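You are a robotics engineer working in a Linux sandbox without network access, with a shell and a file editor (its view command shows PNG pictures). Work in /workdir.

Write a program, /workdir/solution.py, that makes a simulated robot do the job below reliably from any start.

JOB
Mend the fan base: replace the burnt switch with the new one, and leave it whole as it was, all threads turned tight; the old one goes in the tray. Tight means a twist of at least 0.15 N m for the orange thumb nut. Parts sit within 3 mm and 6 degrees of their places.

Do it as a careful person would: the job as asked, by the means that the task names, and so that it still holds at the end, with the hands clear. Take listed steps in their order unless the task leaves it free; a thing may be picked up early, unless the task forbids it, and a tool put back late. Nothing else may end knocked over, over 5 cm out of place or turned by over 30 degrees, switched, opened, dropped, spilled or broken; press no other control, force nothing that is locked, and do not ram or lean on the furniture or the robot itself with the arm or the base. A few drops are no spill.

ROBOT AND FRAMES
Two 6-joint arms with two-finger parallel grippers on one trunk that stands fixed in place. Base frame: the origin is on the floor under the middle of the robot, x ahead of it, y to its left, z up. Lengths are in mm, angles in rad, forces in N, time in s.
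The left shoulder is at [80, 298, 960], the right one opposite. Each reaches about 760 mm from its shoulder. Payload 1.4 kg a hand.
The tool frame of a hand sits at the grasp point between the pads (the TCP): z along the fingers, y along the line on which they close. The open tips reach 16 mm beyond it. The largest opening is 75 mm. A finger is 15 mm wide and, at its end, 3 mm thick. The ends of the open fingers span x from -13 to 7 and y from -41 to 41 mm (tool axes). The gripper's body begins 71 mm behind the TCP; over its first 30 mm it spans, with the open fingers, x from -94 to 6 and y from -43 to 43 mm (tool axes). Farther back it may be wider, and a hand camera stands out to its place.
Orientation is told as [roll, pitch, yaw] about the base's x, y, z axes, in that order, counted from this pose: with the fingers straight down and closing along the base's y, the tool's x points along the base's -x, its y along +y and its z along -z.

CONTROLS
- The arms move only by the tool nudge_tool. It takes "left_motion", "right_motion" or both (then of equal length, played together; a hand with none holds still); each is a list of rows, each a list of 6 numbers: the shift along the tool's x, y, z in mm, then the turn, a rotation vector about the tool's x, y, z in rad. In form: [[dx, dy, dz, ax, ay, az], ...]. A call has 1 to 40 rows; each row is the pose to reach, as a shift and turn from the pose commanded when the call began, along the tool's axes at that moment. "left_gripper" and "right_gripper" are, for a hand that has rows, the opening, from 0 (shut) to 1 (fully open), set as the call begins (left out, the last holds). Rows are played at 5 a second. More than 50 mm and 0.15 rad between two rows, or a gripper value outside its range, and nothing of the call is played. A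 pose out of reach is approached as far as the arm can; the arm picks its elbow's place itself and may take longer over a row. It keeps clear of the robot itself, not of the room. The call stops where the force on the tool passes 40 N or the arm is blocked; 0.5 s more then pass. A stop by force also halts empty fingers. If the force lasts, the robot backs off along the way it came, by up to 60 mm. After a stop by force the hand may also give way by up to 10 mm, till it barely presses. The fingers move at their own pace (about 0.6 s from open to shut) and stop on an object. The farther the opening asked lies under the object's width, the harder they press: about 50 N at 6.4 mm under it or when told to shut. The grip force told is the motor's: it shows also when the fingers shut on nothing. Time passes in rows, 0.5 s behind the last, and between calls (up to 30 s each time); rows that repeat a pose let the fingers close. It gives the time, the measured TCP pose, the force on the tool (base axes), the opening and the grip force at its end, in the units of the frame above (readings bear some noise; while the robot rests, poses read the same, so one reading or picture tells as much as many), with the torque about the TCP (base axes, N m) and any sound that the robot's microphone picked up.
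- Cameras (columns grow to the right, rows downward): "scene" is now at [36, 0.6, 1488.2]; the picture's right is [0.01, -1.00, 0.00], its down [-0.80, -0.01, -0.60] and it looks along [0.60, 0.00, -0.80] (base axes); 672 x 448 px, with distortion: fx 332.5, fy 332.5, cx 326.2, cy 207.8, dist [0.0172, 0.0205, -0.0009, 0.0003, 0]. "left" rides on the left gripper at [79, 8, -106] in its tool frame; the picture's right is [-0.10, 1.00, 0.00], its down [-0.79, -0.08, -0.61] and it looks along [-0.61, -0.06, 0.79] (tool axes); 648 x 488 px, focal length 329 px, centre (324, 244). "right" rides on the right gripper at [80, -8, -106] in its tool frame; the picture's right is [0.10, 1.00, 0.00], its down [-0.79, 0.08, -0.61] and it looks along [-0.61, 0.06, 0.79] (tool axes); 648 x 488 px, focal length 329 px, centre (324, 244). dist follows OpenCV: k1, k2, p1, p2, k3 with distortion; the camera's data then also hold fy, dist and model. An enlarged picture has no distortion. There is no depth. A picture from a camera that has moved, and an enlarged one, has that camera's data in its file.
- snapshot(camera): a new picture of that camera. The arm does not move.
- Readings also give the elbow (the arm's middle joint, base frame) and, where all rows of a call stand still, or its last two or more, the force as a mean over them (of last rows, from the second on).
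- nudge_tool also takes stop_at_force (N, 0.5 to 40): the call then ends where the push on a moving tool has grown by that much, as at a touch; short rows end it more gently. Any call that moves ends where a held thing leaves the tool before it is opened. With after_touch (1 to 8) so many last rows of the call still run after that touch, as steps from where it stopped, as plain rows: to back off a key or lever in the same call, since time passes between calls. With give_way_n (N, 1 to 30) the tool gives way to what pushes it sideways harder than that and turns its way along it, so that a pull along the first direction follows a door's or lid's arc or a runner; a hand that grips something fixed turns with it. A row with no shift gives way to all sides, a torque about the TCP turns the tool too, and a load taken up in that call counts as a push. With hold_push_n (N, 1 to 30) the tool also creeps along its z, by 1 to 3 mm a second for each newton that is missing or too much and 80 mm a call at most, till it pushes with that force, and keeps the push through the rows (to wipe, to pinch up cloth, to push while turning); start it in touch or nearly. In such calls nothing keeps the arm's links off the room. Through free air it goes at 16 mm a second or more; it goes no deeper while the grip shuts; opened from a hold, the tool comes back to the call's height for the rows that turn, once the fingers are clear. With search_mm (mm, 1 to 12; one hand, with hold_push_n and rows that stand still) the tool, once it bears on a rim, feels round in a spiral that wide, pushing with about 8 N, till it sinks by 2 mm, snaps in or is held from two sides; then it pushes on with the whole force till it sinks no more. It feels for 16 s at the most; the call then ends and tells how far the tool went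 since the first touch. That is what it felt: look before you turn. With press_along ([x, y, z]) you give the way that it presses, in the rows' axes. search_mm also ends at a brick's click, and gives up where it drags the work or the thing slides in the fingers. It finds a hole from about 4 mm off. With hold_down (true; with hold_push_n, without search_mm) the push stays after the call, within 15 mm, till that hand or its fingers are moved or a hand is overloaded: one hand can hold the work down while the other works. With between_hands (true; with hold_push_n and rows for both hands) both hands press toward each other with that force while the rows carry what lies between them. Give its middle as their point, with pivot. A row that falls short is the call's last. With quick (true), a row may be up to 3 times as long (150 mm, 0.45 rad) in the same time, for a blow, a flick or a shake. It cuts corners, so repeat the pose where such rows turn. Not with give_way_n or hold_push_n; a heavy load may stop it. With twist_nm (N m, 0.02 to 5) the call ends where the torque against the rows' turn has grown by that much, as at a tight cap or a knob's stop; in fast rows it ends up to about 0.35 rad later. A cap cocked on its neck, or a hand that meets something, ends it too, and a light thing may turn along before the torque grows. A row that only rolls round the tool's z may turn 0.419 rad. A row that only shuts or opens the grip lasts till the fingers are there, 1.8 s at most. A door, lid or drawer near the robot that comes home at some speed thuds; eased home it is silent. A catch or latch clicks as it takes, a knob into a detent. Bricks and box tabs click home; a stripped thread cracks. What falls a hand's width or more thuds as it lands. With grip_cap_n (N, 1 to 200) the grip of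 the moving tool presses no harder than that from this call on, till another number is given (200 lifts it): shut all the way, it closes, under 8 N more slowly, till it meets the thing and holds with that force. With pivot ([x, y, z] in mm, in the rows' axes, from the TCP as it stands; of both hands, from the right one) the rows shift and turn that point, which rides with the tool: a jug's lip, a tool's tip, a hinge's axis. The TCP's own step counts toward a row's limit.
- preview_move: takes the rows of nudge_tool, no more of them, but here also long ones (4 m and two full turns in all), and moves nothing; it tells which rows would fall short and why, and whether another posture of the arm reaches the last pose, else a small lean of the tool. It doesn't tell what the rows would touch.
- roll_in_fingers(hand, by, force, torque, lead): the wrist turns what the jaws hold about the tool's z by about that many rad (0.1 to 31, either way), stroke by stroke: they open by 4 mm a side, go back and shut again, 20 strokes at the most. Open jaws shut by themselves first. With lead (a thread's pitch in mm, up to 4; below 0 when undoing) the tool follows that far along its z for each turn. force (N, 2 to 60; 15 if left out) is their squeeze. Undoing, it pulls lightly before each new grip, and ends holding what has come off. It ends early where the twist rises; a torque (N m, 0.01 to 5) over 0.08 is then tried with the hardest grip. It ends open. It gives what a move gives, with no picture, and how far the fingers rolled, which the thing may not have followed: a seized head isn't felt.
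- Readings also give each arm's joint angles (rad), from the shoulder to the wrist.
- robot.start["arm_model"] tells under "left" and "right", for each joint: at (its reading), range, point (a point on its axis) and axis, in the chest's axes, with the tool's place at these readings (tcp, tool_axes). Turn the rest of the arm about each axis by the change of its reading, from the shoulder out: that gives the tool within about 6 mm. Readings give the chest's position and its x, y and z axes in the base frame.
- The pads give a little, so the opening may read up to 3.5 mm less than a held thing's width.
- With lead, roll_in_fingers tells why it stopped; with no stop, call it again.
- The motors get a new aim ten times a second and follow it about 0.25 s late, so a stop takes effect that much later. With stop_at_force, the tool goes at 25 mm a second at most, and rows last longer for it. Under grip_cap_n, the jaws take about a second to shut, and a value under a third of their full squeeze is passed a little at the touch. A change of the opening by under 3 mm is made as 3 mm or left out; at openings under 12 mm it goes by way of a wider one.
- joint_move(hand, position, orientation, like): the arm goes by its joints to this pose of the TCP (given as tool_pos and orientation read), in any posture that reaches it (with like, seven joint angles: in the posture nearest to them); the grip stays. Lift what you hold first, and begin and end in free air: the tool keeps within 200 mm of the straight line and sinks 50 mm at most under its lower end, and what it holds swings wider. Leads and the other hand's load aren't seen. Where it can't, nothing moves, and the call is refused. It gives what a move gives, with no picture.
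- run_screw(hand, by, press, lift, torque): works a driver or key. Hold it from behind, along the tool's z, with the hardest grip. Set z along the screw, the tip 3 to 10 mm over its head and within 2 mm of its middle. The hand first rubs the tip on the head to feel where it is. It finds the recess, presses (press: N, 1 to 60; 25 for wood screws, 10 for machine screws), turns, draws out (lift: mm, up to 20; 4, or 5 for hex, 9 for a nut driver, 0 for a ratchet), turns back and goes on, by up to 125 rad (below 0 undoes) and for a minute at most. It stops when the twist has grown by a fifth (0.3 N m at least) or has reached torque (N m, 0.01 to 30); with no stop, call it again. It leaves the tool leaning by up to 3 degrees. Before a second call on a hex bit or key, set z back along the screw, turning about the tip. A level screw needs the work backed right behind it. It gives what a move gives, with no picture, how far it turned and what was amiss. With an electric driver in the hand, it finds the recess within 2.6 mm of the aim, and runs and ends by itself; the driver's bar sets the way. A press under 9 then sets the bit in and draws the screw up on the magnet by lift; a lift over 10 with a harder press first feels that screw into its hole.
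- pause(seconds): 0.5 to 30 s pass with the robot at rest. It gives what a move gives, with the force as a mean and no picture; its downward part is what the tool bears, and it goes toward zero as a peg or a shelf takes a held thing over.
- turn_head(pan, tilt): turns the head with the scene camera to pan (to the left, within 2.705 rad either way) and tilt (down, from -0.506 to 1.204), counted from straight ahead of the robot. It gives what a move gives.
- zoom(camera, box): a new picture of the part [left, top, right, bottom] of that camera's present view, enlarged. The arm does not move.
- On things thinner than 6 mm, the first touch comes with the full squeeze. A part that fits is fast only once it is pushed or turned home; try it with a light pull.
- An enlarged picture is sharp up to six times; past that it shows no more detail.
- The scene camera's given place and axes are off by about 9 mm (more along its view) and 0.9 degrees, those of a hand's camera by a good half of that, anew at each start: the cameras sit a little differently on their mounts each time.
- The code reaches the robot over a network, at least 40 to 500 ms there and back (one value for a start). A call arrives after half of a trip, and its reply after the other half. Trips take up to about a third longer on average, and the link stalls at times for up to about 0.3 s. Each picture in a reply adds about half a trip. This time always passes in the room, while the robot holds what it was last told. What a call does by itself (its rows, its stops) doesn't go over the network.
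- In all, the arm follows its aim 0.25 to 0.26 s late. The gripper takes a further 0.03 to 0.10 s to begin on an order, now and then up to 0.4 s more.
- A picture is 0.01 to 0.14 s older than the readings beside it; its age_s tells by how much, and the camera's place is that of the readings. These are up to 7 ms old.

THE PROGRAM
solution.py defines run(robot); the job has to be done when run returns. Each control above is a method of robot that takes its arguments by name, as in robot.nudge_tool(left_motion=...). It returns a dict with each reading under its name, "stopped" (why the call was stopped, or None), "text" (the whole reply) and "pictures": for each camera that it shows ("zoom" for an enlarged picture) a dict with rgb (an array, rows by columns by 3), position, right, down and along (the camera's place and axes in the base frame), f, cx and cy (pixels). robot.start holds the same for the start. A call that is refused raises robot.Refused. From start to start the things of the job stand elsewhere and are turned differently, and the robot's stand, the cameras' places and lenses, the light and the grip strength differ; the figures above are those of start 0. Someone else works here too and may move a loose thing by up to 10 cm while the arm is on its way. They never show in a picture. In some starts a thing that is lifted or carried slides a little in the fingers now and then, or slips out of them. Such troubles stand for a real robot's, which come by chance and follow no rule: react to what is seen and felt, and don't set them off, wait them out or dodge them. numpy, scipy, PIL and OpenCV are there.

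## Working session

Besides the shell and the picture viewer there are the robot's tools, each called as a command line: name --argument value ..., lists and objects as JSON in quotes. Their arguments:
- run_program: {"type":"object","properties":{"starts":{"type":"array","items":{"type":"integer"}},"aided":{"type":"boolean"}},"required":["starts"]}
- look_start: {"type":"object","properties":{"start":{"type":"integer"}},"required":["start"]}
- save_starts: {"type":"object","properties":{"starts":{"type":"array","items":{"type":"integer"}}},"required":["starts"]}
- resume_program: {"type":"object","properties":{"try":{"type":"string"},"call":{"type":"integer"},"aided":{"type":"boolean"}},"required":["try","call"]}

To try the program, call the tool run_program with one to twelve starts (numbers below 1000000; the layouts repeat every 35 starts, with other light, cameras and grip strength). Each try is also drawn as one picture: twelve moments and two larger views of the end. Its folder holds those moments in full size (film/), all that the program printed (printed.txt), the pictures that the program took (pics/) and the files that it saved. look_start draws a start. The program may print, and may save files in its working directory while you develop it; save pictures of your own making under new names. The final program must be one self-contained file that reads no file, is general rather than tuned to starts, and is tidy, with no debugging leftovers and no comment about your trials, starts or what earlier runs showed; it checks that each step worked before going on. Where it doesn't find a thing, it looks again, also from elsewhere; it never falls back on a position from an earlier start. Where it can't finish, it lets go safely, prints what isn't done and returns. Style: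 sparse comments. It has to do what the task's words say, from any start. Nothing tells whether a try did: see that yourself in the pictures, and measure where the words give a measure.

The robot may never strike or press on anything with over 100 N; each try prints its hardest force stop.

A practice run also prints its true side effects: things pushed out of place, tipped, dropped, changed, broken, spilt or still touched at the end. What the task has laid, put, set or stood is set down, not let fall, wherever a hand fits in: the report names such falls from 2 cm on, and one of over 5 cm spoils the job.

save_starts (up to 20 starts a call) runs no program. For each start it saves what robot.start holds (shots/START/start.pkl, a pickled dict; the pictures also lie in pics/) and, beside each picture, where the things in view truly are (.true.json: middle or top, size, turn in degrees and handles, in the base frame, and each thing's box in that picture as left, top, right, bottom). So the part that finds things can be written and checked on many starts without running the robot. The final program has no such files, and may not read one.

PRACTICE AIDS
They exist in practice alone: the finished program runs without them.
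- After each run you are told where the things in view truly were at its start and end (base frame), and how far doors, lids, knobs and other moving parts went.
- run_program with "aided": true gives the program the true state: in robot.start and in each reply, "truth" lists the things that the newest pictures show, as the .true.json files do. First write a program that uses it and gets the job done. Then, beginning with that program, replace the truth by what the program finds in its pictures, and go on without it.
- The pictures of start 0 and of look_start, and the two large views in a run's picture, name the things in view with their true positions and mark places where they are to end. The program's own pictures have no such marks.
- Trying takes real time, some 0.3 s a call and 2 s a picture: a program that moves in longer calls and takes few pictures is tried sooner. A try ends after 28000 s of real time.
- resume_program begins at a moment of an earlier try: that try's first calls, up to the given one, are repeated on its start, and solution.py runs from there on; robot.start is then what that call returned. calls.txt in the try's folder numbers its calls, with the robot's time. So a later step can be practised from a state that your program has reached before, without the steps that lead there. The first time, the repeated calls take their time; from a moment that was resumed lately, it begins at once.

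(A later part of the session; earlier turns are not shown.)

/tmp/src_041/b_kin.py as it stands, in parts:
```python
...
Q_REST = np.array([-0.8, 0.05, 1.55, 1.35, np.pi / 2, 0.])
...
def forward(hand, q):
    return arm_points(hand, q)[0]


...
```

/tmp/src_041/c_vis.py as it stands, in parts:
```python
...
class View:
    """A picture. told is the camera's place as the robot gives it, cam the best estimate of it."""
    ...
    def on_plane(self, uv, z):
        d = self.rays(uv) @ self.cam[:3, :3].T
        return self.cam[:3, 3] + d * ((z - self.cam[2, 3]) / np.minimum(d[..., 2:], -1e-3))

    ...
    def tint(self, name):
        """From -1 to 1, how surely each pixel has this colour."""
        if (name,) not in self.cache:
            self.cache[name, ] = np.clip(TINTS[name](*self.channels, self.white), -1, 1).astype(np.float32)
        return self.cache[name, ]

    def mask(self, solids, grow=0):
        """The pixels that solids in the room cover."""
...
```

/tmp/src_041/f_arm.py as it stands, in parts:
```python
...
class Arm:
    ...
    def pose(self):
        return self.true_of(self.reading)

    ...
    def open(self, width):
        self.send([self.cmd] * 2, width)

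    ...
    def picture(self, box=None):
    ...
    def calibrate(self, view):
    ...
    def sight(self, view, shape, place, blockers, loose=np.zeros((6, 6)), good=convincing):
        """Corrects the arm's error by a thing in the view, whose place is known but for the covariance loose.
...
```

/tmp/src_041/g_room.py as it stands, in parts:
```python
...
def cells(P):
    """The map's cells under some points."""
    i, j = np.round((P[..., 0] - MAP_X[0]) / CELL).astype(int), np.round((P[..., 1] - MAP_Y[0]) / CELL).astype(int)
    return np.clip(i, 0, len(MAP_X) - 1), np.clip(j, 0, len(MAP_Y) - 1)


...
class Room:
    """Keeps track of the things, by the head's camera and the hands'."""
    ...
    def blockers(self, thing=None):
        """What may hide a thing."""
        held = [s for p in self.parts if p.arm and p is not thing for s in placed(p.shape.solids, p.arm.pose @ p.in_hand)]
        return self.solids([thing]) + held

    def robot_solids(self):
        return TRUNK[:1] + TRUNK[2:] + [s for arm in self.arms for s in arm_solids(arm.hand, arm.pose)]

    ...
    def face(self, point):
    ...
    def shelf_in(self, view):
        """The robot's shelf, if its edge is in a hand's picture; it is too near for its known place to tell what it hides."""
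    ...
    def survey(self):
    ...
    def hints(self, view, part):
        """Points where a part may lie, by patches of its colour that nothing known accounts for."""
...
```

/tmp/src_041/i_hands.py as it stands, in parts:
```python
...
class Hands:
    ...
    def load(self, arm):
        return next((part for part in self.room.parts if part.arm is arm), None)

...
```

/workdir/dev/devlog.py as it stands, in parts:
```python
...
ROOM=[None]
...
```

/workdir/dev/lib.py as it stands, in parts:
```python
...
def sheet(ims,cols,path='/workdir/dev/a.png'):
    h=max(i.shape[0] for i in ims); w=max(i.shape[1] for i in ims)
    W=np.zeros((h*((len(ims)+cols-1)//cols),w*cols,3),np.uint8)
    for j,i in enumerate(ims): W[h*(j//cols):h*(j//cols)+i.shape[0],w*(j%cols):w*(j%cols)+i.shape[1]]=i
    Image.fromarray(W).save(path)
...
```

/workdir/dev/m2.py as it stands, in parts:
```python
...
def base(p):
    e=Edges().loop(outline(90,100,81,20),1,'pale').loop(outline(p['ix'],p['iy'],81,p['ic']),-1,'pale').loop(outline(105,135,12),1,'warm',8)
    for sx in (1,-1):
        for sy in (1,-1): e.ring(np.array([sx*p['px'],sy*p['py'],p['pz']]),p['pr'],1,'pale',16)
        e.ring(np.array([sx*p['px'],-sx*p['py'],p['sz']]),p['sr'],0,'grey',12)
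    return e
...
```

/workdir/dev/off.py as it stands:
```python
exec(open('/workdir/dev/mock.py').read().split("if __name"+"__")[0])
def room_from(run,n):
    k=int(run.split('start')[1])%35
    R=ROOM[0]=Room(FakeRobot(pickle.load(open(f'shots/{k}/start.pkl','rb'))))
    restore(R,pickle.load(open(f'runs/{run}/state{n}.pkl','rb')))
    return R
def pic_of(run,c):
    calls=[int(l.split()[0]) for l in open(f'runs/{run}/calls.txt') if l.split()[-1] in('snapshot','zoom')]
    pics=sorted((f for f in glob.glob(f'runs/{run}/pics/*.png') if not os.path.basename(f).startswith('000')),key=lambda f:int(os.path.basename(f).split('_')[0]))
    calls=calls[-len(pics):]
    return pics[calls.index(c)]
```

View /tmp/m.png

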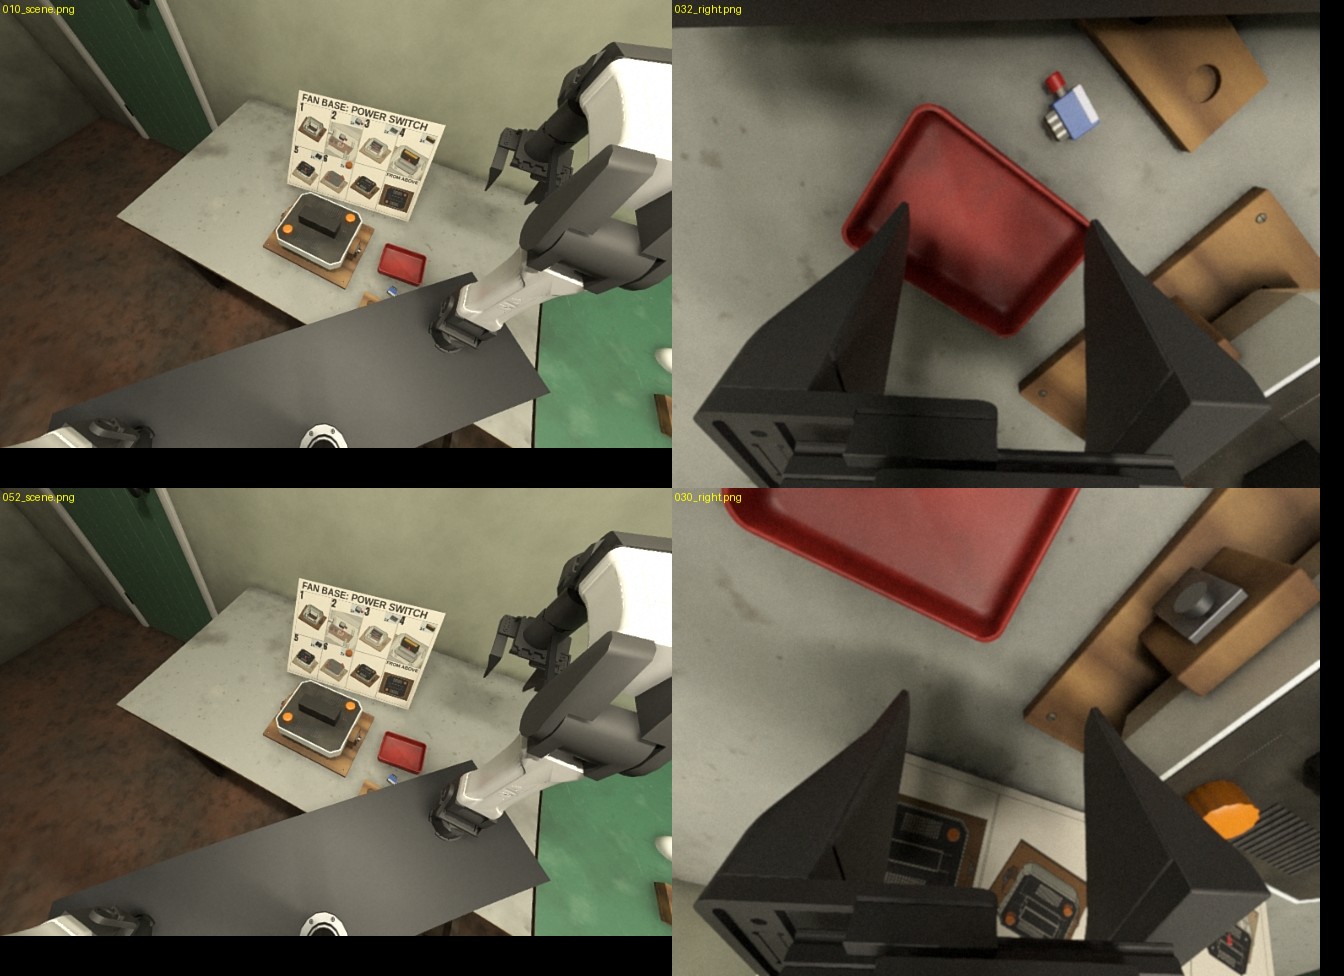

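```bash
cd /workdir; cat dev/lib.py | head -60; sed -n 1,228p src/f_arm.py
```

```text
import sys,glob,json,pickle; sys.path.insert(0,'/workdir/dev')
for _f in sorted(glob.glob('/workdir/src/*.py')): exec(compile(open(_f).read(),_f,'exec'))
from io_ import load
from PIL import Image
np.set_printoptions(precision=2,suppress=True,linewidth=200)
def trace(*a,**k): pass
def log(*a): print(*a)
def draw(view,e,T,sc=2,col=(255,0,255),img=None,r=14):
    if img is None: img=cv2.resize(view.rgb,None,fx=sc,fy=sc,interpolation=cv2.INTER_CUBIC)
    if e is None: return img
    uv=view.project(apply(T,e.P if hasattr(e,'P') else e))
    for u in uv:
        if np.abs(u).max()<1e4: cv2.circle(img,tuple(int(x) for x in np.round(((u+0.5)*sc-0.5)*16)),r,col,-1,cv2.LINE_AA,4)
    return img
def sheet(ims,cols,path='/workdir/dev/a.png'):
    h=max(i.shape[0] for i in ims); w=max(i.shape[1] for i in ims)
    W=np.zeros((h*((len(ims)+cols-1)//cols),w*cols,3),np.uint8)
    for j,i in enumerate(ims): W[h*(j//cols):h*(j//cols)+i.shape[0],w*(j%cols):w*(j%cols)+i.shape[1]]=i
    Image.fromarray(W).save(path)
def ortho(view,T,z,box,sc=5):
    """plane z of the model frame; picture: up = +x, left = +y"""
    x0,x1,y0,y1=box
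    ys=y1-(np.arange(int((y1-y0)*sc))+.5)/sc; xs=x1-(np.arange(int((x1-x0)*sc))+.5)/sc
    Y,X=np.meshgrid(ys,xs); uv=view.project(apply(T,np.dstack([X,Y,0*X+z]))).astype(np.float32)
    im=cv2.remap(view.rgb,uv[...,0],uv[...,1],cv2.INTER_CUBIC)
    st=10
    for x in range(int(np.ceil(x0/st))*st,int(x1)+1,st):
        for y in range(int(np.ceil(y0/st))*st,int(y1)+1,st):
            cv2.circle(im,(int((y1-y)*sc),int((x1-x)*sc)),2 if (x or y) else 4,(0,255,255),-1)
    return im
def ba(views,Ts,model,par,free,reaches,group=None,fix=False,prior=0.02,verbose=True):
    """model(par)->Edges, blockers ; Ts model->camera; views of one group share a pose change"""
    Ts=[T.copy() for T in Ts]; par=dict(par); model=frozen(model)
    grp=list(range(len(views))) if group is None else group
    n=max(grp)+1; nf=len(free)
    for reach in reaches:
        e,B=model(par)
        K=[v.shows(apply(T,e.P),placed(B,T)) for v,T in zip(views,Ts)]
        M=[match_edges(v,e.only(k),T,reach*min(max(1,v.f/329/1.5),3)) if k.sum() else None for v,T,k in zip(views,Ts,K)]
        for it in range(3):
            e=model(par)[0]; es=[model({**par,k:par[k]+1e-3})[0] for k in free]
            H=np.zeros((6*n+nf,)*2); g=np.zeros(6*n+nf); allr=[]
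            for i,(v,T,k,m) in enumerate(zip(views,Ts,K,M)):
                if m is None: allr.append([0]); continue
                q,nn,w=m
                f=lambda P,TT:((v.project(apply(TT,P[k]))-q)*nn).sum(1)
                r=f(e.P,T); J=[]
                for j in range(6):
                    x=np.zeros(6); x[j]=1e-3 if j<3 else 1e-5
                    J.append((f(e.P,T@twist(x))-r)/x[j])
                for e2 in es: J.append((f(e2.P,T)-r)/1e-3 if len(e2.P)==len(e.P) else 0*r)
                J=np.array(J).T
                ww=w/(1+(r/max(0.4,reach/4)/max(1,v.f/329/2))**2)**2
                idx=np.r_[6*grp[i]:6*grp[i]+6,6*n:6*n+nf]
                H[np.ix_(idx,idx)]+=J.T@(J*ww[:,None]); g[idx]+=J.T@(ww*r); allr.append(r[w>0])
            H+=np.diag(np.r_[np.tile([1e9 if fix else 1e-2]*3+[1e13 if fix else 100]*3,n),[prior]*nf])
            x=-np.linalg.solve(H,g)
            Ts=[T@twist(x[6*grp[i]:6*grp[i]+6]) for i,T in enumerate(Ts)]
            for k,dx in zip(free,x[6*n:]): par[k]+=dx
    if verbose:


# ---------------------------------------------------------------- one arm

STIFFNESS = 2.4
MOST_TRIM = np.array([12, 12, 12, .06, .06, .06])


def convincing(fit):
    return fit.count > 24 and fit.share > (0.4 if fit.count > 40 else 0.75)


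class Arm:
    """Moves an arm by true poses. Its readings are off by joint angles and a shift, which pictures keep track of."""

    def __init__(self, robot, hand):
        self.robot, self.hand = robot, hand
        self.mount = TOLD_MOUNT[hand]
        self.error = np.zeros(9)
        self.doubt = np.diag(np.square([.02, .02, .02, .04, .04, .04, 8, 8, 11]))
        self.fixed_at = None
        self.trim = np.zeros(6)
        self.heard = ''
        self.resting = False
        self.frame, self.aim, self.shunned = None, None, []
        self.take(robot.start)
        self.cmd = self.reading

    def take(self, reply):
        h = self.hand
        self.reply = reply
        self.reading = pose(Rotation.from_euler('xyz', reply[h + '_orientation']).as_matrix() @ FINGERS_DOWN, reply[h + '_tool_pos'])
        self.width = reply[h + '_width']
        self.force = np.array(reply.get(h + '_mean force', reply[h + '_wrist_force']), float)
        self.torque = np.array(reply[h + '_ft_torque'], float)
        self.heard += reply.get('heard') or ''

    def true_of(self, reading):
        return shift(*self.error[6:]) @ forward(self.hand, solve_arm(self.hand, reading) + self.error[:6])

    def joints_for(self, T, least_bend=0.):
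        return solve_arm(self.hand, shift(*-self.error[6:]) @ T, least_bend) - self.error[:6]

    def pose_at(self, q):
        return shift(*self.error[6:]) @ forward(self.hand, q + self.error[:6])

    def reading_for(self, T):
        return forward(self.hand, self.joints_for(T))

    @property
    def pose(self):
        return self.true_of(self.reading)

    def spare(self, T):
        """The least travel that any joint has left at a pose; negative out of reach."""
        q = self.joints_for(T)
        return np.minimum(q - Q_LOW, Q_HIGH - q).min(-1)

    def rows(self, commands):
        return {self.hand + '_motion': [untwist(inv(self.cmd) @ P).tolist() for P in commands]}

    def resync(self):
        """After a stop, the commanded pose is not quite the one that is read: makes it so."""
        h, reply, self.cmd = self.hand, self.reply, self.reading
        try:
            self.take(self.robot.joint_move(hand=h, position=reply[h + '_tool_pos'], orientation=reply[h + '_orientation'],
                                            like=reply[h + '_joint angles']))
        except self.robot.Refused as refusal:
            trace('refused', refusal)  # DEV
            pass

    def send(self, commands, grip=None, **options):
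        """Plays the commands; gives True if a twist stop that was asked for ended them."""
        if grip is not None:
            options[self.hand + '_gripper'] = float(np.clip(grip / 75, 0, 1))
        self.resting = False
        for i in range(0, len(commands), 40):
            part = [eased(self.hand, P) for P in commands[i:i + 40]]
            reply = self.robot.nudge_tool(**self.rows(part), **options)
            self.take(reply)
            short = any(float(mm) > 2 for mm in re.findall(r'short by ([\d.]+) mm', reply['text']))
            self.cmd = part[-1]
            trace('send', self, len(part), grip, options)  # DEV
            if reply['stopped'] or short:
                self.resync()
                if 'twist_nm' in options and any(word in (reply['stopped'] or '') for word in ('twist', 'torque')):
                    return True
                self.trim = np.zeros(6)
                raise Trouble(f"the {self.hand} arm: {reply['stopped'] or 'out of reach'}")
        return False

    def follow(self, poses, grip=None, wait=0, rest=0, step=25., turn=0.12, **options):
        """Goes through true poses on straight lines, after wait rows and before rest rows of standing still."""
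        commands, last = [self.cmd] * wait, self.cmd
        for T in poses:
            R = self.reading_for(T)
            commands += between(last, pose(rot(self.trim[3:]) @ R[:3, :3], R[:3, 3] + self.trim[:3]), step, turn)
            last = commands[-1]
        return self.send(commands + [last] * rest, grip, **options)

    def shut(self, force):
        self.send([self.cmd] * 2, 0, grip_cap_n=force)

    def open(self, width):
        self.send([self.cmd] * 2, width)

    def miss(self, T):
        now = self.pose
        return np.r_[T[:3, 3] - now[:3, 3], rotvec(T[:3, :3] @ now[:3, :3].T)]

    def steer(self, T, gains):
        self.trim = np.clip(self.trim + np.multiply(gains, self.miss(T)), -MOST_TRIM, MOST_TRIM)

    def settle(self, T, near=0.7, top=9.):
        """Comes down to a pose in steps, so that the joints' friction acts one way, and steers by the readings."""
        for limit in (2 * near, np.inf):
            for k, height in enumerate([*np.linspace(top, 0, max(4, int(top / 6))), 0, 0]):
                self.follow([raised(T, height)], rest=int(k == 0))
                miss = self.miss(T)
                if self.force[2] > 9 and -5 < miss[2] < -1 and np.linalg.norm(miss[:2]) < 2.5:
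                    # Something bears the hand just short of the pose.
                    self.trim[2] += self.force[2] / STIFFNESS
                    self.follow([raised(T, height)])
                    return
                if self.force[2] > 16:
                    raise Trouble(f'the {self.hand} hand has met something on its way down')
                off, askew = np.abs(miss[:3]).max(), np.linalg.norm(miss[3:]) > DEG
                if height == 0 and off < near and not askew:
                    return
                self.steer(raised(T, height), 0.7 * np.array([1, 1, k > 0 and (height > 0 or miss[2] < 0)] + [askew] * 3))
            if off < limit:
                return
            top = 9.

    def sink(self, T, depth, push, step=2.):
        """Goes down from T in steps until the upward force reaches push or something snaps; gives the pose then aimed at."""
        for down in np.arange(step, depth + step, step):
            height = self.pose[2, 3]
            self.follow([raised(T, -down)])
            if self.force[2] > push or 'snap' in self.heard:
                break
            if self.pose[2, 3] < height - step / 3:
                self.steer(T, [0.5, 0.5, 0, 0, 0, 0])
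        return raised(T, -down)

    def feel_in(self):
        """Feels round under a light push until what is held drops over the peg that it bears on."""
        self.take(self.robot.nudge_tool(**self.rows([self.cmd] * 4), hold_push_n=6, search_mm=4, press_along=(-self.pose[2, :3]).tolist()))
        trace('felt', self.reply.get(f'the {self.hand} tool went since the first touch'), self.reply['stopped'])  # DEV
        self.resync()
        self.aim = self.pose

    def pull(self, force):
        """Draws upward with no more than that force; gives whether the hand came up."""
        command, height = self.cmd, self.pose[2, 3]
        for up in np.arange(5, 24 + force / 1.5, 3):
            self.send([raised(command, up)])
            if self.force[2] < -force:
                break
            if self.pose[2, 3] > height + 6 and self.force[2] > -8:
                return True
        self.send([command])
        return False

    def relax(self):
        """Gives way until hardly any force is left."""
        for _ in range(4):
            self.send([shift(*np.clip(self.force / STIFFNESS, -15, 15)) @ self.cmd])
            if np.linalg.norm(self.force) < 4.5:
                return

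    def picture(self, box=None):
        if box is None:
            view = View(self.robot.snapshot(camera=self.hand)['pictures'][self.hand], self.frame)
        else:
            view = View(self.robot.zoom(camera=self.hand, box=box)['pictures']['zoom'], self.frame)
        self.reading = view.reading = view.told @ inv(TOLD_MOUNT[self.hand])
        view.cam = self.pose @ self.mount
        view.hand = placed(hand_solids(self.width), inv(self.mount))
        return view

    def close_up(self, P, margin):
        """An enlarged picture of some points in the room."""
        frame = copy.copy(self.frame)
        frame.cam = self.pose @ self.mount
        return self.picture(frame.box(P, margin))

    def calibrate(self, view):
        self.frame = view
        for _ in range(3):
            mount, share = find_mount(view, self.hand, self.width)
            trace('mount', self, mount, share)  # DEV
            if share > 0.5:
                self.mount = mount
                return True
            view = self.picture()
        return False

    def amend(self, by):
        """Takes in that the hand is truly that far from where it was thought to be."""
        self.error[6:] += by
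        self.doubt[6:, 6:] += np.outer(by, by)

    def sight(self, view, shape, place, blockers, loose=np.zeros((6, 6)), good=convincing):
        """Corrects the arm's error by a thing in the view, whose place is known but for the covariance loose.

        Gives where the thing then is, or None if it is not seen."""
        doubt = self.doubt.copy()
        if self.fixed_at is not None:
            d, a = gap(self.fixed_at, view.reading)
            doubt += np.diag(np.square([.003] * 6 + [0.7] * 3)) * (0.2 + min(d / 100 + a, 3.))
        tool = self.true_of(view.reading)
        q = solve_arm(self.hand, view.reading) + self.error[:6]
        J = -adjoint(inv(place) @ tool) @ np.c_[jacobian(self.hand, q), np.r_[tool[:3, :3].T, np.zeros((3, 3))]]
        own, back = J @ doubt @ J.T, inv(tool @ self.mount)
        fit = track(view, shape, back @ place, own + loose, placed(blockers, back))
        trace('sight', self, view, fit, back @ place, shape)  # DEV
        if not good(fit):
            return None
        place = place @ twist(loose @ np.linalg.solve(own + loose, untwist(inv(back @ place) @ fit.T)))
        for _ in range(3):
            seen = self.true_of(view.reading) @ self.mount @ fit.T
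            self.error += doubt @ J.T @ np.linalg.solve(own, untwist(inv(place) @ seen))
        noise = np.linalg.inv(fit.info + 1e-9 * np.eye(6)) + loose + 1e-3 * own
        self.doubt = np.linalg.inv(np.linalg.inv(doubt) + J.T @ np.linalg.solve(noise, J))
        self.fixed_at = view.reading
        view.cam = self.true_of(view.reading) @ self.mount
        return place
```

```bash
cd /workdir; grep -n "class FakeRobot" -A22 dev/*.py | head -50; cat > dev/t23.py <<'E'
exec(open('/workdir/dev/off.py').read())
run='041_start75'
class Rep(FakeRobot):
    def __init__(s,start,calls): s.start=start; s.calls=iter(calls)
    def snapshot(s,camera): return {'pictures':{camera:load(pic_of(run,next(s.calls)))}}
    def zoom(s,camera,box): return {'pictures':{'zoom':load(pic_of(run,next(s.calls)))}}
    def turn_head(s,**k): pass
calls=[int(l.split()[0]) for l in open(f'runs/{run}/calls.txt') if l.split()[-1] in('snapshot','zoom')]
R=ROOM[0]=Room(Rep(pickle.load(open('shots/5/start.pkl','rb')),calls))
for A in R.arms: A.cmd=A.reading=forward(A.hand,Q_REST)
R.survey()
v=R.face(R.base.middle)
print('head hints',R.hints(v,R.new), 'base',R.base.pose[:3,3])
im=v.rgb.copy(); m=v.tint('blue')>0; print('blue px',m.sum(), np.argwhere(m)[-30:].mean(0))
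im[v.mask(R.robot_solids(),1)]//=2; im[m]=(255,0,255)
A=R.arms[1]; A.width=75.2; A.mount[:3,3]=[76.81,-9.29,-98.68]
A.frame=View(load(f'runs/{run}/pics/000_right.png')); A.calibrate(A.frame)
ims=[im]
for c in (11,13,21,23,25):
    R.robot.calls=iter([c]); w=A.picture(); A.sight(w,R.base.shape,R.base.pose,R.blockers(R.base))
print('hand hints',R.hints(w,R.new)); m=w.tint('blue')>0; print(m.sum(), R.shelf_in(w))
uv=np.dstack(np.meshgrid(np.arange(w.w),np.arange(w.h)))
top=R.top[cells(w.on_plane(uv,R.table+10))]
im=w.rgb.copy(); im[~top]//=2; im[m]=(255,0,255); ims.append(im)
ims.append(cv2.resize(np.dstack([R.top*255,R.bare*255,R.top*0]).astype(np.uint8)[::-1,::-1],None,fx=.8,fy=.8))
sheet(ims,2,'/tmp/m.png')
E
python dev/t23.py
```

```text
dev/lib.py:65:class FakeRobot:
dev/lib.py-66-    class Refused(Exception): pass
dev/lib.py-67-    def __init__(s,start): s.start=start
dev/lib.py-68-def arm_from(path,hand='left'):
dev/lib.py-69-    A=Arm(FakeRobot(pickle.load(open('/workdir/shots/4/start.pkl','rb'))),hand); A.__dict__.update(pickle.load(open(path,'rb'))); return A
dev/lib.py-70-def handview(A,path,width):
dev/lib.py-71-    v=View(load(path)); v.reading=v.told@inv(TOLD_MOUNT[A.hand]); v.cam=A.true_of(v.reading)@A.mount
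dev/lib.py-72-    v.hand=placed(hand_solids(width),inv(A.mount)); return v
dev/lib.py-73-
dev/lib.py-74-def frozen(model):
dev/lib.py-75-    ns=[]
dev/lib.py-76-    def m(p):
dev/lib.py-77-        old=Edges.line; i=[0]
dev/lib.py-78-        def line(self,a,b,high=(0,0,0),layer='grey',n=8):
dev/lib.py-79-            if i[0]>=len(ns): ns.append(n)
dev/lib.py-80-            i[0]+=1
dev/lib.py-81-            return old(self,a,b,high,layer,ns[i[0]-1])
dev/lib.py-82-        Edges.line=line
dev/lib.py-83-        try: return model(p)
dev/lib.py-84-        finally: Edges.line=old
dev/lib.py-85-    return m
dev/lib.py-86-
dev/lib.py-87-def fitshape(V,Ts,make,P,free,reaches,prior=0.05):
head hints [] base [ 398.59 -133.86  739.1 ]
blue px 22 [289.86 392.18]
hand hints []
383 []
```

View /tmp/m.png

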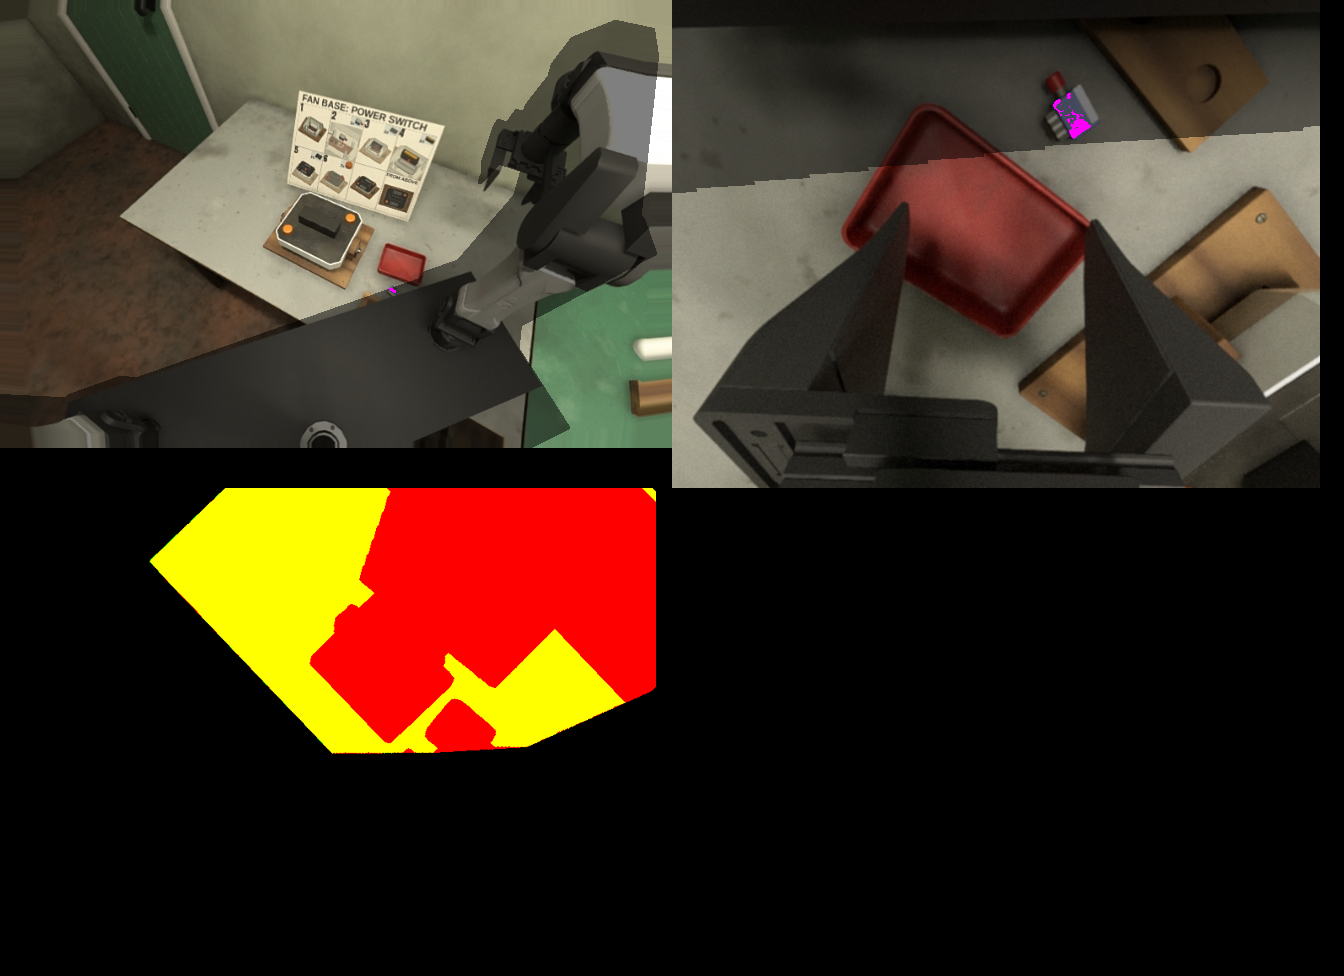

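```bash
cd /workdir; cat src/h_plan.py; grep -n "\.top\b" src/*.py
```

```text
# ---------------------------------------------------------------- planning

ALL_ROUND = grid_moves(turns=np.arange(24) * 15 * DEG)
STOPOVER, BLIND = 2.5, 1.5
# For tight spots: the cost of a grip that is off the middle, shallower, rolled, begun with less opening, or askew.
GRIP_CHANGES = [(abs(x) + 0.4 * z + abs(roll) / 0.1 + narrower / 6 + abs(askew) / 0.1, x,
                 shift(z=12 - z) @ pose(rz(askew) @ rx(roll)) @ shift(z=-12), narrower, askew)
                for (narrower, askew), x, z, roll in itertools.product([(0, 0), (6, 0), (0, 0.35), (0, -0.35)],
                                                                       (0, 1, -1, 2, -2), (0, 2.5), (0, 0.14, -0.14))]


def guard_cost(readings, skin):
    """The robot keeps its hands off its own shelf, going by its readings."""
    cost, near = np.zeros(len(readings)), readings[:, 0, 3] < SHELF.corners[:, 0].max() + 150
    P = skin @ readings[near, :3, :3].transpose(0, 2, 1) + readings[near, None, :3, 3]
    apart = (np.abs(P - SHELF.middle) - np.ptp(SHELF.corners, axis=0) / 2).max(2).min(1)
    cost[near] = np.where(apart < 3, np.inf, 5 * np.exp(-np.maximum(apart, 0) / 8))
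    return cost


def ease(arm, terrain, tools, width, lift):
    """The cost of each tool pose; infinite where the arm cannot come down to it from lift above."""
    cost = np.full(len(tools), np.inf)
    high = raised(tools, lift)
    spare = np.minimum(arm.spare(tools), np.maximum(arm.spare(high), arm.spare(leaned(arm.hand, high, 3 * DEG))))
    k = np.flatnonzero(spare > 0)
    if len(k) == 0:
        return cost
    skin, q = hand_skin(arm.hand, width), arm.joints_for(tools[k])
    tips, body = skin[skin[:, 2] > -12], skin[skin[:, 2] <= -12]
    readings, (_, hinge, wrist) = arm_points(arm.hand, q)
    cost[k] = np.exp(-spare[k] / 0.09) + 1.5 * np.exp((Q_LOW[2] - q[:, 2]) / 0.1) + guard_cost(readings, skin)
    cost[k[np.minimum(terrain.above(wrist, 44), terrain.above(hinge, 44)) < 48]] = np.inf
    for points, margin, least, price in ((tips, 2, 0.5, np.inf), (body, 0, 0, np.inf), (body, 2, 2, 3), (tips, 6, 0.5, 0.5)):
        k = np.flatnonzero(np.isfinite(cost))
        cost[k[terrain.gaps(tools[k], points, margin) < least]] += price
    for margin, weight in ((6, 1.), (14, 0.5)):
        cost[k] += weight * np.exp(-np.maximum(terrain.gaps(tools[k], body, margin), -4) / 7)
    for T in arm.shunned:
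        like = np.einsum('nij,ij->n', tools[:, :3, :3], T[:3, :3]) > 1 + 2 * np.cos(12 * DEG)
        cost += 1.5 * (like & (np.linalg.norm(tools[:, :3, 3] - T[:3, 3], axis=1) < 40))
    return cost


def leaning(tools):
    return np.arccos(np.clip(-tools[..., 2, 2], -1, 1))


def route(arm, terrain, goal, skin):
    """Tool poses that lead to the goal, as low as they can and clear of everything."""
    start = arm.pose
    first, last = arm.joints_for(start), arm.joints_for(goal)
    count = int(2 + max(gap(start, goal)[0] / 18, np.abs(last - first).max() / 0.09))
    t = np.linspace(0, 1, count)[:, None]
    swept = arm.pose_at(first + t * (last - first))
    line = start[:3, 3] + t * (goal[:3, 3] - start[:3, 3])
    aside = np.cross(UP, line[-1] - line[0])
    best = (np.inf, None)
    for places in [swept[:, :3, 3]] + [line + bulge * np.sin(np.pi * t) * aside for bulge in (0, .2, -.2, .4, -.4)]:
        path = swept.copy()
        path[:, :3, 3] = places
        for _ in range(2):
            lowest = path[:, 2, 3] + np.maximum(22 - terrain.gaps(path, skin, 20), 0)
            path[:, 2, 3] = np.minimum(np.maximum.accumulate(lowest), np.maximum.accumulate(lowest[::-1])[::-1])
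            q = np.clip(arm.joints_for(path, 0.4), Q_LOW - 0.05, Q_HIGH + 0.05)
            path = arm.pose_at(q)
        steps = np.linalg.norm(np.diff(np.r_[line[:1], path[:, :3, 3], line[-1:]], axis=0), axis=1)
        room = terrain.gaps(path, skin, 10).min()
        cost = steps.sum() + 3 * path[:, 2, 3].mean() + 40 * max(15 - room, 0) + 2 * (steps[0] + steps[-1])
        smooth = (np.abs(np.diff(q, axis=0)).max(1) < 0.25 + steps[1:-1] / 200).all()
        if room > 3 and smooth and cost < best[0]:
            best = (cost, path)
    if best[1] is None:
        arm.shunned.append(goal)
        raise Trouble(f'the {arm.hand} hand finds no free way')
    return list(best[1])


def vantage(room, arm, point, distance, but=()):
    """A tool pose from which the hand's camera looks at a point from about that far."""
    toward = np.arctan2(*(point - shoulder(arm.hand))[1::-1])
    tries, costs = [], []
    for turn, lean, far in itertools.product(span(1.5, 0.25), np.arange(-0.5, 0.7, 0.1), (1, 1.25, 1.5, 1.8, 2.2)):
        R = tool_axes(toward + turn, lean)
        tries.append(pose(R, point - R @ (arm.mount[:3, 3] + far * distance * unit([-0.4, 0, 0.92]))))
        costs.append(far + 0.1 * abs(turn) + 0.3 * abs(lean))
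    tries, terrain = np.array(tries), room.terrain()
    costs += ease(arm, terrain, tries, 75, 0) + 9 * (terrain.gaps(tries, hand_skin(arm.hand, 75), 20) < 25)
    solids = room.solids(but) + room.trunk()[:1]
    around, best = point + np.r_[[6 * UP], outline(10, 10, 0)], (None, np.inf)
    for k in np.argsort(costs)[:(costs < 9).sum()]:
        if costs[k] < best[1]:
            hidden = behind(solids, apply(tries[k], arm.mount[:3, 3]), around)
            cost = np.inf if hidden[0] else costs[k] + 2 * hidden.mean()
            best = min(best, (tries[k], cost), key=lambda pair: pair[1])
    return best


class Goal:
    """Poses at which a part may end, with their costs; suits tells which tool poses may leave it there."""

    def __init__(self, poses, costs=0., fine=False, suits=None):
        self.poses, self.costs, self.fine, self.suits = np.array(poses), np.zeros(len(poses)) + costs, fine, suits


def free_places(room, part, rests, wish, count):
    """Poses on the bare table, at the spots that cost least by their room and by wish, and those costs."""
    taken = room.solids([part]) + [s for other in room.parts if other is not part for s in other.reserved]
    room_left = ndimage.distance_transform_edt(room.bare & ~footprint(taken)) * CELL
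    spots = np.dstack(np.meshgrid(MAP_X[::8], MAP_Y[::8], [room.table], indexing='ij')).reshape(-1, 3)
    inner = np.ptp(part.shape.corners[:, :2], axis=0).min() / 2
    free = room_left[cells(spots)] - inner
    reach = np.min([np.abs(np.linalg.norm((spots - shoulder(hand))[:, :2], axis=1) - 370) for hand in SIDE], 0)
    brink = ndimage.distance_transform_edt(room.top)[cells(spots)] * CELL - min(inner, 30)
    costs = wish(spots) + np.exp(-free / 30) + 2.5 * np.exp(-brink / 35) + (reach / (220 if part.small else 110)) ** 2
    costs[free < 12] = np.inf
    chosen = []
    for k in np.argsort(costs)[:np.isfinite(costs).sum()]:
        if len(chosen) < count and all(np.linalg.norm(spots[k] - spots[other]) > 40 for other in chosen):
            chosen.append(k)
    poses, prices = [], []
    for rest in rests:
        rest = shift(*-apply(rest, part.shape.middle)[:2]) @ rest
        for k, T in itertools.product(chosen, ALL_ROUND @ rest):
            T = shift(*spots[k]) @ T
            if room_left[cells(apply(T, part.skin))].min() > 8:
                poses.append(T)
                prices.append(costs[k])
    return np.reshape(poses, (-1, 4, 4)), np.array(prices)


class Plan:
    """The cheapest way to get a part to its goal, putting it down in between for another grip or hand if need be."""

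    def __init__(self, room, part, goal, but=()):
        self.room, self.arms, self.part, self.goal = room, room.arms, part, goal
        self.terrain = room.terrain([part, *but])
        self.usable = np.where(part.usable, 0, np.inf)
        self.held = (self.costs(goal.poses, goal.fine, goal.suits) + goal.costs[:, None, None]).min(0, initial=np.inf) + self.usable
        self.stops = None

    def add_stops(self):
        """Works out the cost of going on from each stopover, and lowers that of holding the part by each grip."""
        if self.stops is not None:
            return
        part, ends = self.part, (self.part.middle, self.goal.poses[self.goal.costs.argmin(), :3, 3])
        self.stops, prices = free_places(self.room, part, part.rests[:3], lambda P: sum(np.linalg.norm(P - e, axis=1) for e in ends) / 900, 36)
        self.slack = np.array([part.slack_at(T) for T in self.stops])
        take = self.costs(self.stops)
        rings = take.reshape(len(take), len(self.arms), -1, part.ring)
        give = np.min([np.roll(rings, k, 3).reshape(take.shape) + self.tilting(k * part.step, 0)[:, None, None] for k in range(-2, 3)], 0)
        for _ in range(3):
            self.onward = STOPOVER + prices + (take + self.held).min((1, 2))
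            self.held = np.minimum(self.held, (give + self.onward[:, None, None]).min(0, initial=np.inf) + self.usable)

    def tilting(self, angle, more):
        return np.where(abs(angle) <= self.slack + more, 0.4 * (angle / self.slack) ** 2, np.inf)

    def price(self, arm, tools, opening, fine, suits):
        """The cost of holding the part with the tool at each pose."""
        cost = np.full(len(tools), np.inf)
        k = (np.abs(tools[:, 2, 1]) < 0.45) & (tools[:, 2, 2] < -0.45)
        if suits is not None:
            k[k] = suits(arm, tools[k])
        cost[k] = ease(arm, self.terrain, tools[k], opening, self.part.lift if fine else 40)
        k = np.isfinite(cost) & (not fine)
        cost[k] += BLIND * (self.terrain.gaps(tools[k], SIGHT_LINE, 2) < 0)
        return cost + (3 if fine else 0.5) * leaning(tools) ** 2 + 3 * tools[:, 2, 1] ** 2

    def costs(self, poses, fine=False, suits=None, change=np.eye(4), narrower=0):
        """By pose, arm and grip."""
        part = self.part
        costs = np.empty((len(poses), len(self.arms), len(part.grips)))
        for (a, arm), width in itertools.product(enumerate(self.arms), set(part.widths)):
            k = part.widths == width
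            tools = (poses[:, None] @ (part.grips[k] @ change)).reshape(-1, 4, 4)
            costs[:, a, k] = self.price(arm, tools, part.opening(width) - narrower, fine, suits).reshape(len(poses), k.sum())
        return costs + (part.widths != part.widths[0]) * (3 if fine else 0.1)

    def grip(self):
        """The arm, the grip, its width and the opening with which to take the part from where it lies, if there are any."""
        part = self.part
        take = self.costs(part.pose[None], part.seated)[0]
        if not (take + self.held).min() < (take + self.usable).min() + self.held.min() + STOPOVER:
            self.add_stops()
        best = (np.inf, None)
        for penalty, aside, change, narrower, askew in GRIP_CHANGES[:1 if part.seated else None]:
            if penalty + self.held.min() < best[0] and (part.twins == 1 or not askew):
                change = shift(aside * (3 if part.small else 15)) @ change
                costs = self.costs(part.pose[None], part.seated, None, change, narrower)[0] + self.held + penalty
                a, g = np.unravel_index(costs.argmin(), costs.shape)
                if costs[a, g] < best[0]:
                    grip = part.grips[g] @ change
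                    width = np.ptp(part.shape.corners @ grip[:3, 1]) - 1 if askew else part.widths[g]
                    best = (costs[a, g], self.arms[a], grip, width, part.opening(part.widths[g]) - narrower)
        if best[1] is not None: trace('plan', self, *best)  # DEV
        return None if best[1] is None else best[1:]

    def drag(self):
        """For a part that lies too tightly to be gripped: the arm, the tool pose with the shut tips on it, and where to drag it."""
        part = self.part
        skin, body = apply(part.pose, part.skin), apply(part.pose, part.shape.solids[0].corners)
        ways = np.array([way for way in grid_moves(span(42, 7), span(42, 7))[:, :3, 3] if 10 < np.linalg.norm(way) < 45])
        passed = skin + np.linspace(0.2, 1, 5)[:, None, None, None] * ways[:, None] + 4 * UP
        costs = 60 * (self.terrain.above(passed, 0) < 0).mean(2).max(0) + 6 * (self.terrain.above(passed[-1], 14) < 0).mean(1)
        take = self.costs(np.array([shift(*way) @ part.pose for way in ways])) + self.held
        costs += 0.5 * np.minimum(take.min((1, 2)), 26) + np.linalg.norm(ways, axis=1) / 50
        top = np.r_[body.mean(0)[:2], body[:, 2].max()]
        tools = shift(*top) @ np.array([pose(tool_axes(yaw * 15 * DEG, lean)) for yaw in range(24) for lean in span(0.6, 0.15)]) @ shift(-1, 0, -16)
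        best = (np.inf, None)
        for k, arm in itertools.product(np.argsort(costs)[:12], self.arms):
            eases = np.max([ease(arm, self.terrain, shift(*t * ways[k] - 3 * UP) @ tools, 0, 40) for t in (0, 0.5, 1)], 0) + leaning(tools) ** 2
            best = min(best, (costs[k] + eases.min(), arm, tools[eases.argmin()], ways[k]), key=lambda choice: choice[0])
        if best[1] is None:
            raise Trouble(f'no hand can reach the {part.name}')
        return best[1:]

    def leaving(self, tools, fine=False, suits=None):
        """The cost of letting go at each tool pose; a part that has slid up in the fingers may end just short of the table."""
        arm, opening = self.part.arm, self.part.opening(self.part.width)
        costs = self.price(arm, tools, opening, fine, suits)
        return costs if fine else np.minimum(costs, self.price(arm, raised(tools, 4), opening, fine, suits) + 1.5)

    def place(self):
        """Where to put the part that a hand holds, and whether that is the goal."""
        part, goal = self.part, self.goal
        grip = inv(part.in_hand)
        ends = self.leaving(goal.poses @ grip, goal.fine, goal.suits) + goal.costs
        best = (ends.min(), goal.poses[ends.argmin()], True)
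        if best[0] < self.held.min() + STOPOVER:
            return best[1:]
        self.add_stops()
        for angle in span(2 * part.step, part.step / 2):
            point = shift(*apply(part.in_hand, part.shape.middle))
            tools = self.stops @ grip @ point @ pose(ry(angle)) @ inv(point)
            costs = self.leaving(tools) + self.tilting(angle, 2 * DEG) + self.onward
            if costs.min(initial=np.inf) < best[0]:
                best = (costs.min(), tools[costs.argmin()] @ part.in_hand, False)
        if not np.isfinite(best[0]):
            raise Trouble(f'there is no place for the {part.name}')
        return best[1:]


def parking(room, part):
    """Places on the table for a part that is taken off the base."""
    def wish(P):
        crowd = sum(np.exp(-(np.linalg.norm(P - t.middle, axis=1) - part.shape.radius) / 70) for t in (room.new, room.tray) if t.pose is not None)
        return np.linalg.norm(P - part.home[:3, 3], axis=1) / 250 + 2 * crowd

    poses, costs = free_places(room, part, part.rests[:1], wish, 40)
    if len(poses) == 0:
        raise Trouble(f'there is no room for the {part.name}')
    return Goal(poses, costs)


def tray_floor(room, part):
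    spots = room.tray.pose @ grid_moves((0, -22, 22), zs=[4])
    rests = [shift(*-apply(rest, part.shape.middle)[:2]) @ rest for rest in part.rests]
    return Goal([S @ T @ rest for S in spots for T in ALL_ROUND for rest in rests], np.repeat([0, 0.5, 0.5], len(ALL_ROUND) * len(rests)))


def in_seat(room, part):
    return Goal([part.home], fine=True)


def stroke_for(room, nut):
    """The arm that turns a nut best, and the tool poses of its anticlockwise stroke."""
    terrain, step = room.terrain([nut]), 8 * DEG
    best = (np.inf, None, None)
    for arm, g in itertools.product(room.arms, range(-8, 7)):
        tools = nut.home @ grid_moves(turns=np.arange(90) * step) @ nut.grips[g % nut.ring]
        costs = ease(arm, terrain, tools, nut.opening(nut.widths[0]), 18) / 2 + 2 * leaning(tools) ** 2
        for i, n in itertools.product(range(45), range(5, 26)):
            cost = costs[i:i + n].max() + 2 / ((n - 1) * step)
            if cost < best[0]:
                best = (cost, arm, tools[i:i + n])
    if best[1] is None:
        raise Trouble(f'no hand can turn the {nut.name}')
    return best[1:]


def sweep(stroke):
    """The anticlockwise turns that a stroke makes."""
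    return (len(stroke) - 1) * heading(stroke[1] @ inv(stroke[0])) / (2 * np.pi)


def about(nut, angles):
    """The motions that turn things about a nut's stud."""
    return nut.home @ grid_moves(turns=angles) @ inv(nut.home)


def on_stud(room, nut):
    """The nut on its stud, held so that the hand can go on clockwise."""
    terrain = room.terrain([nut])

    def suits(arm, tools):
        return np.all([ease(arm, terrain, M @ tools, nut.opening(nut.widths[0]), 18) < 4 for M in about(nut, [-24 * DEG, -48 * DEG])], 0)

    return Goal(nut.home @ grid_moves(turns=np.arange(45) * 8 * DEG), suits=suits)
src/g_room.py:75:        self.bare = self.top = np.zeros((len(MAP_X), len(MAP_Y)), bool)
src/g_room.py:136:        if self.top.any():
src/g_room.py:239:        room_left = ndimage.distance_transform_edt(self.top & ~footprint(self.base.solids)) * CELL
src/g_room.py:271:        self.top = footprint([slab(P[bare], 1)])
src/g_room.py:276:        wood = seen & (warm > 0.14) & (light > -0.8) & (green < 0) & ndimage.binary_dilation(self.top, iterations=4)
src/g_room.py:280:        for patch in patches(seen & (green > 0.1) & ~self.top, 8000):
src/g_room.py:304:        mask &= (self.top | footprint(others))[cells(view.on_plane(uv, self.table + 10))] | view.mask(self.base.solids)
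src/g_room.py:321:        P = P[self.top[cells(P)] & (P[:, 2] < self.table + 50) & (terrain.above(P, 6) > -6)]
src/h_plan.py:116:    brink = ndimage.distance_transform_edt(room.top)[cells(spots)] * CELL - min(inner, 30)
src/j_job.py:258:        if not room.top.any():
```

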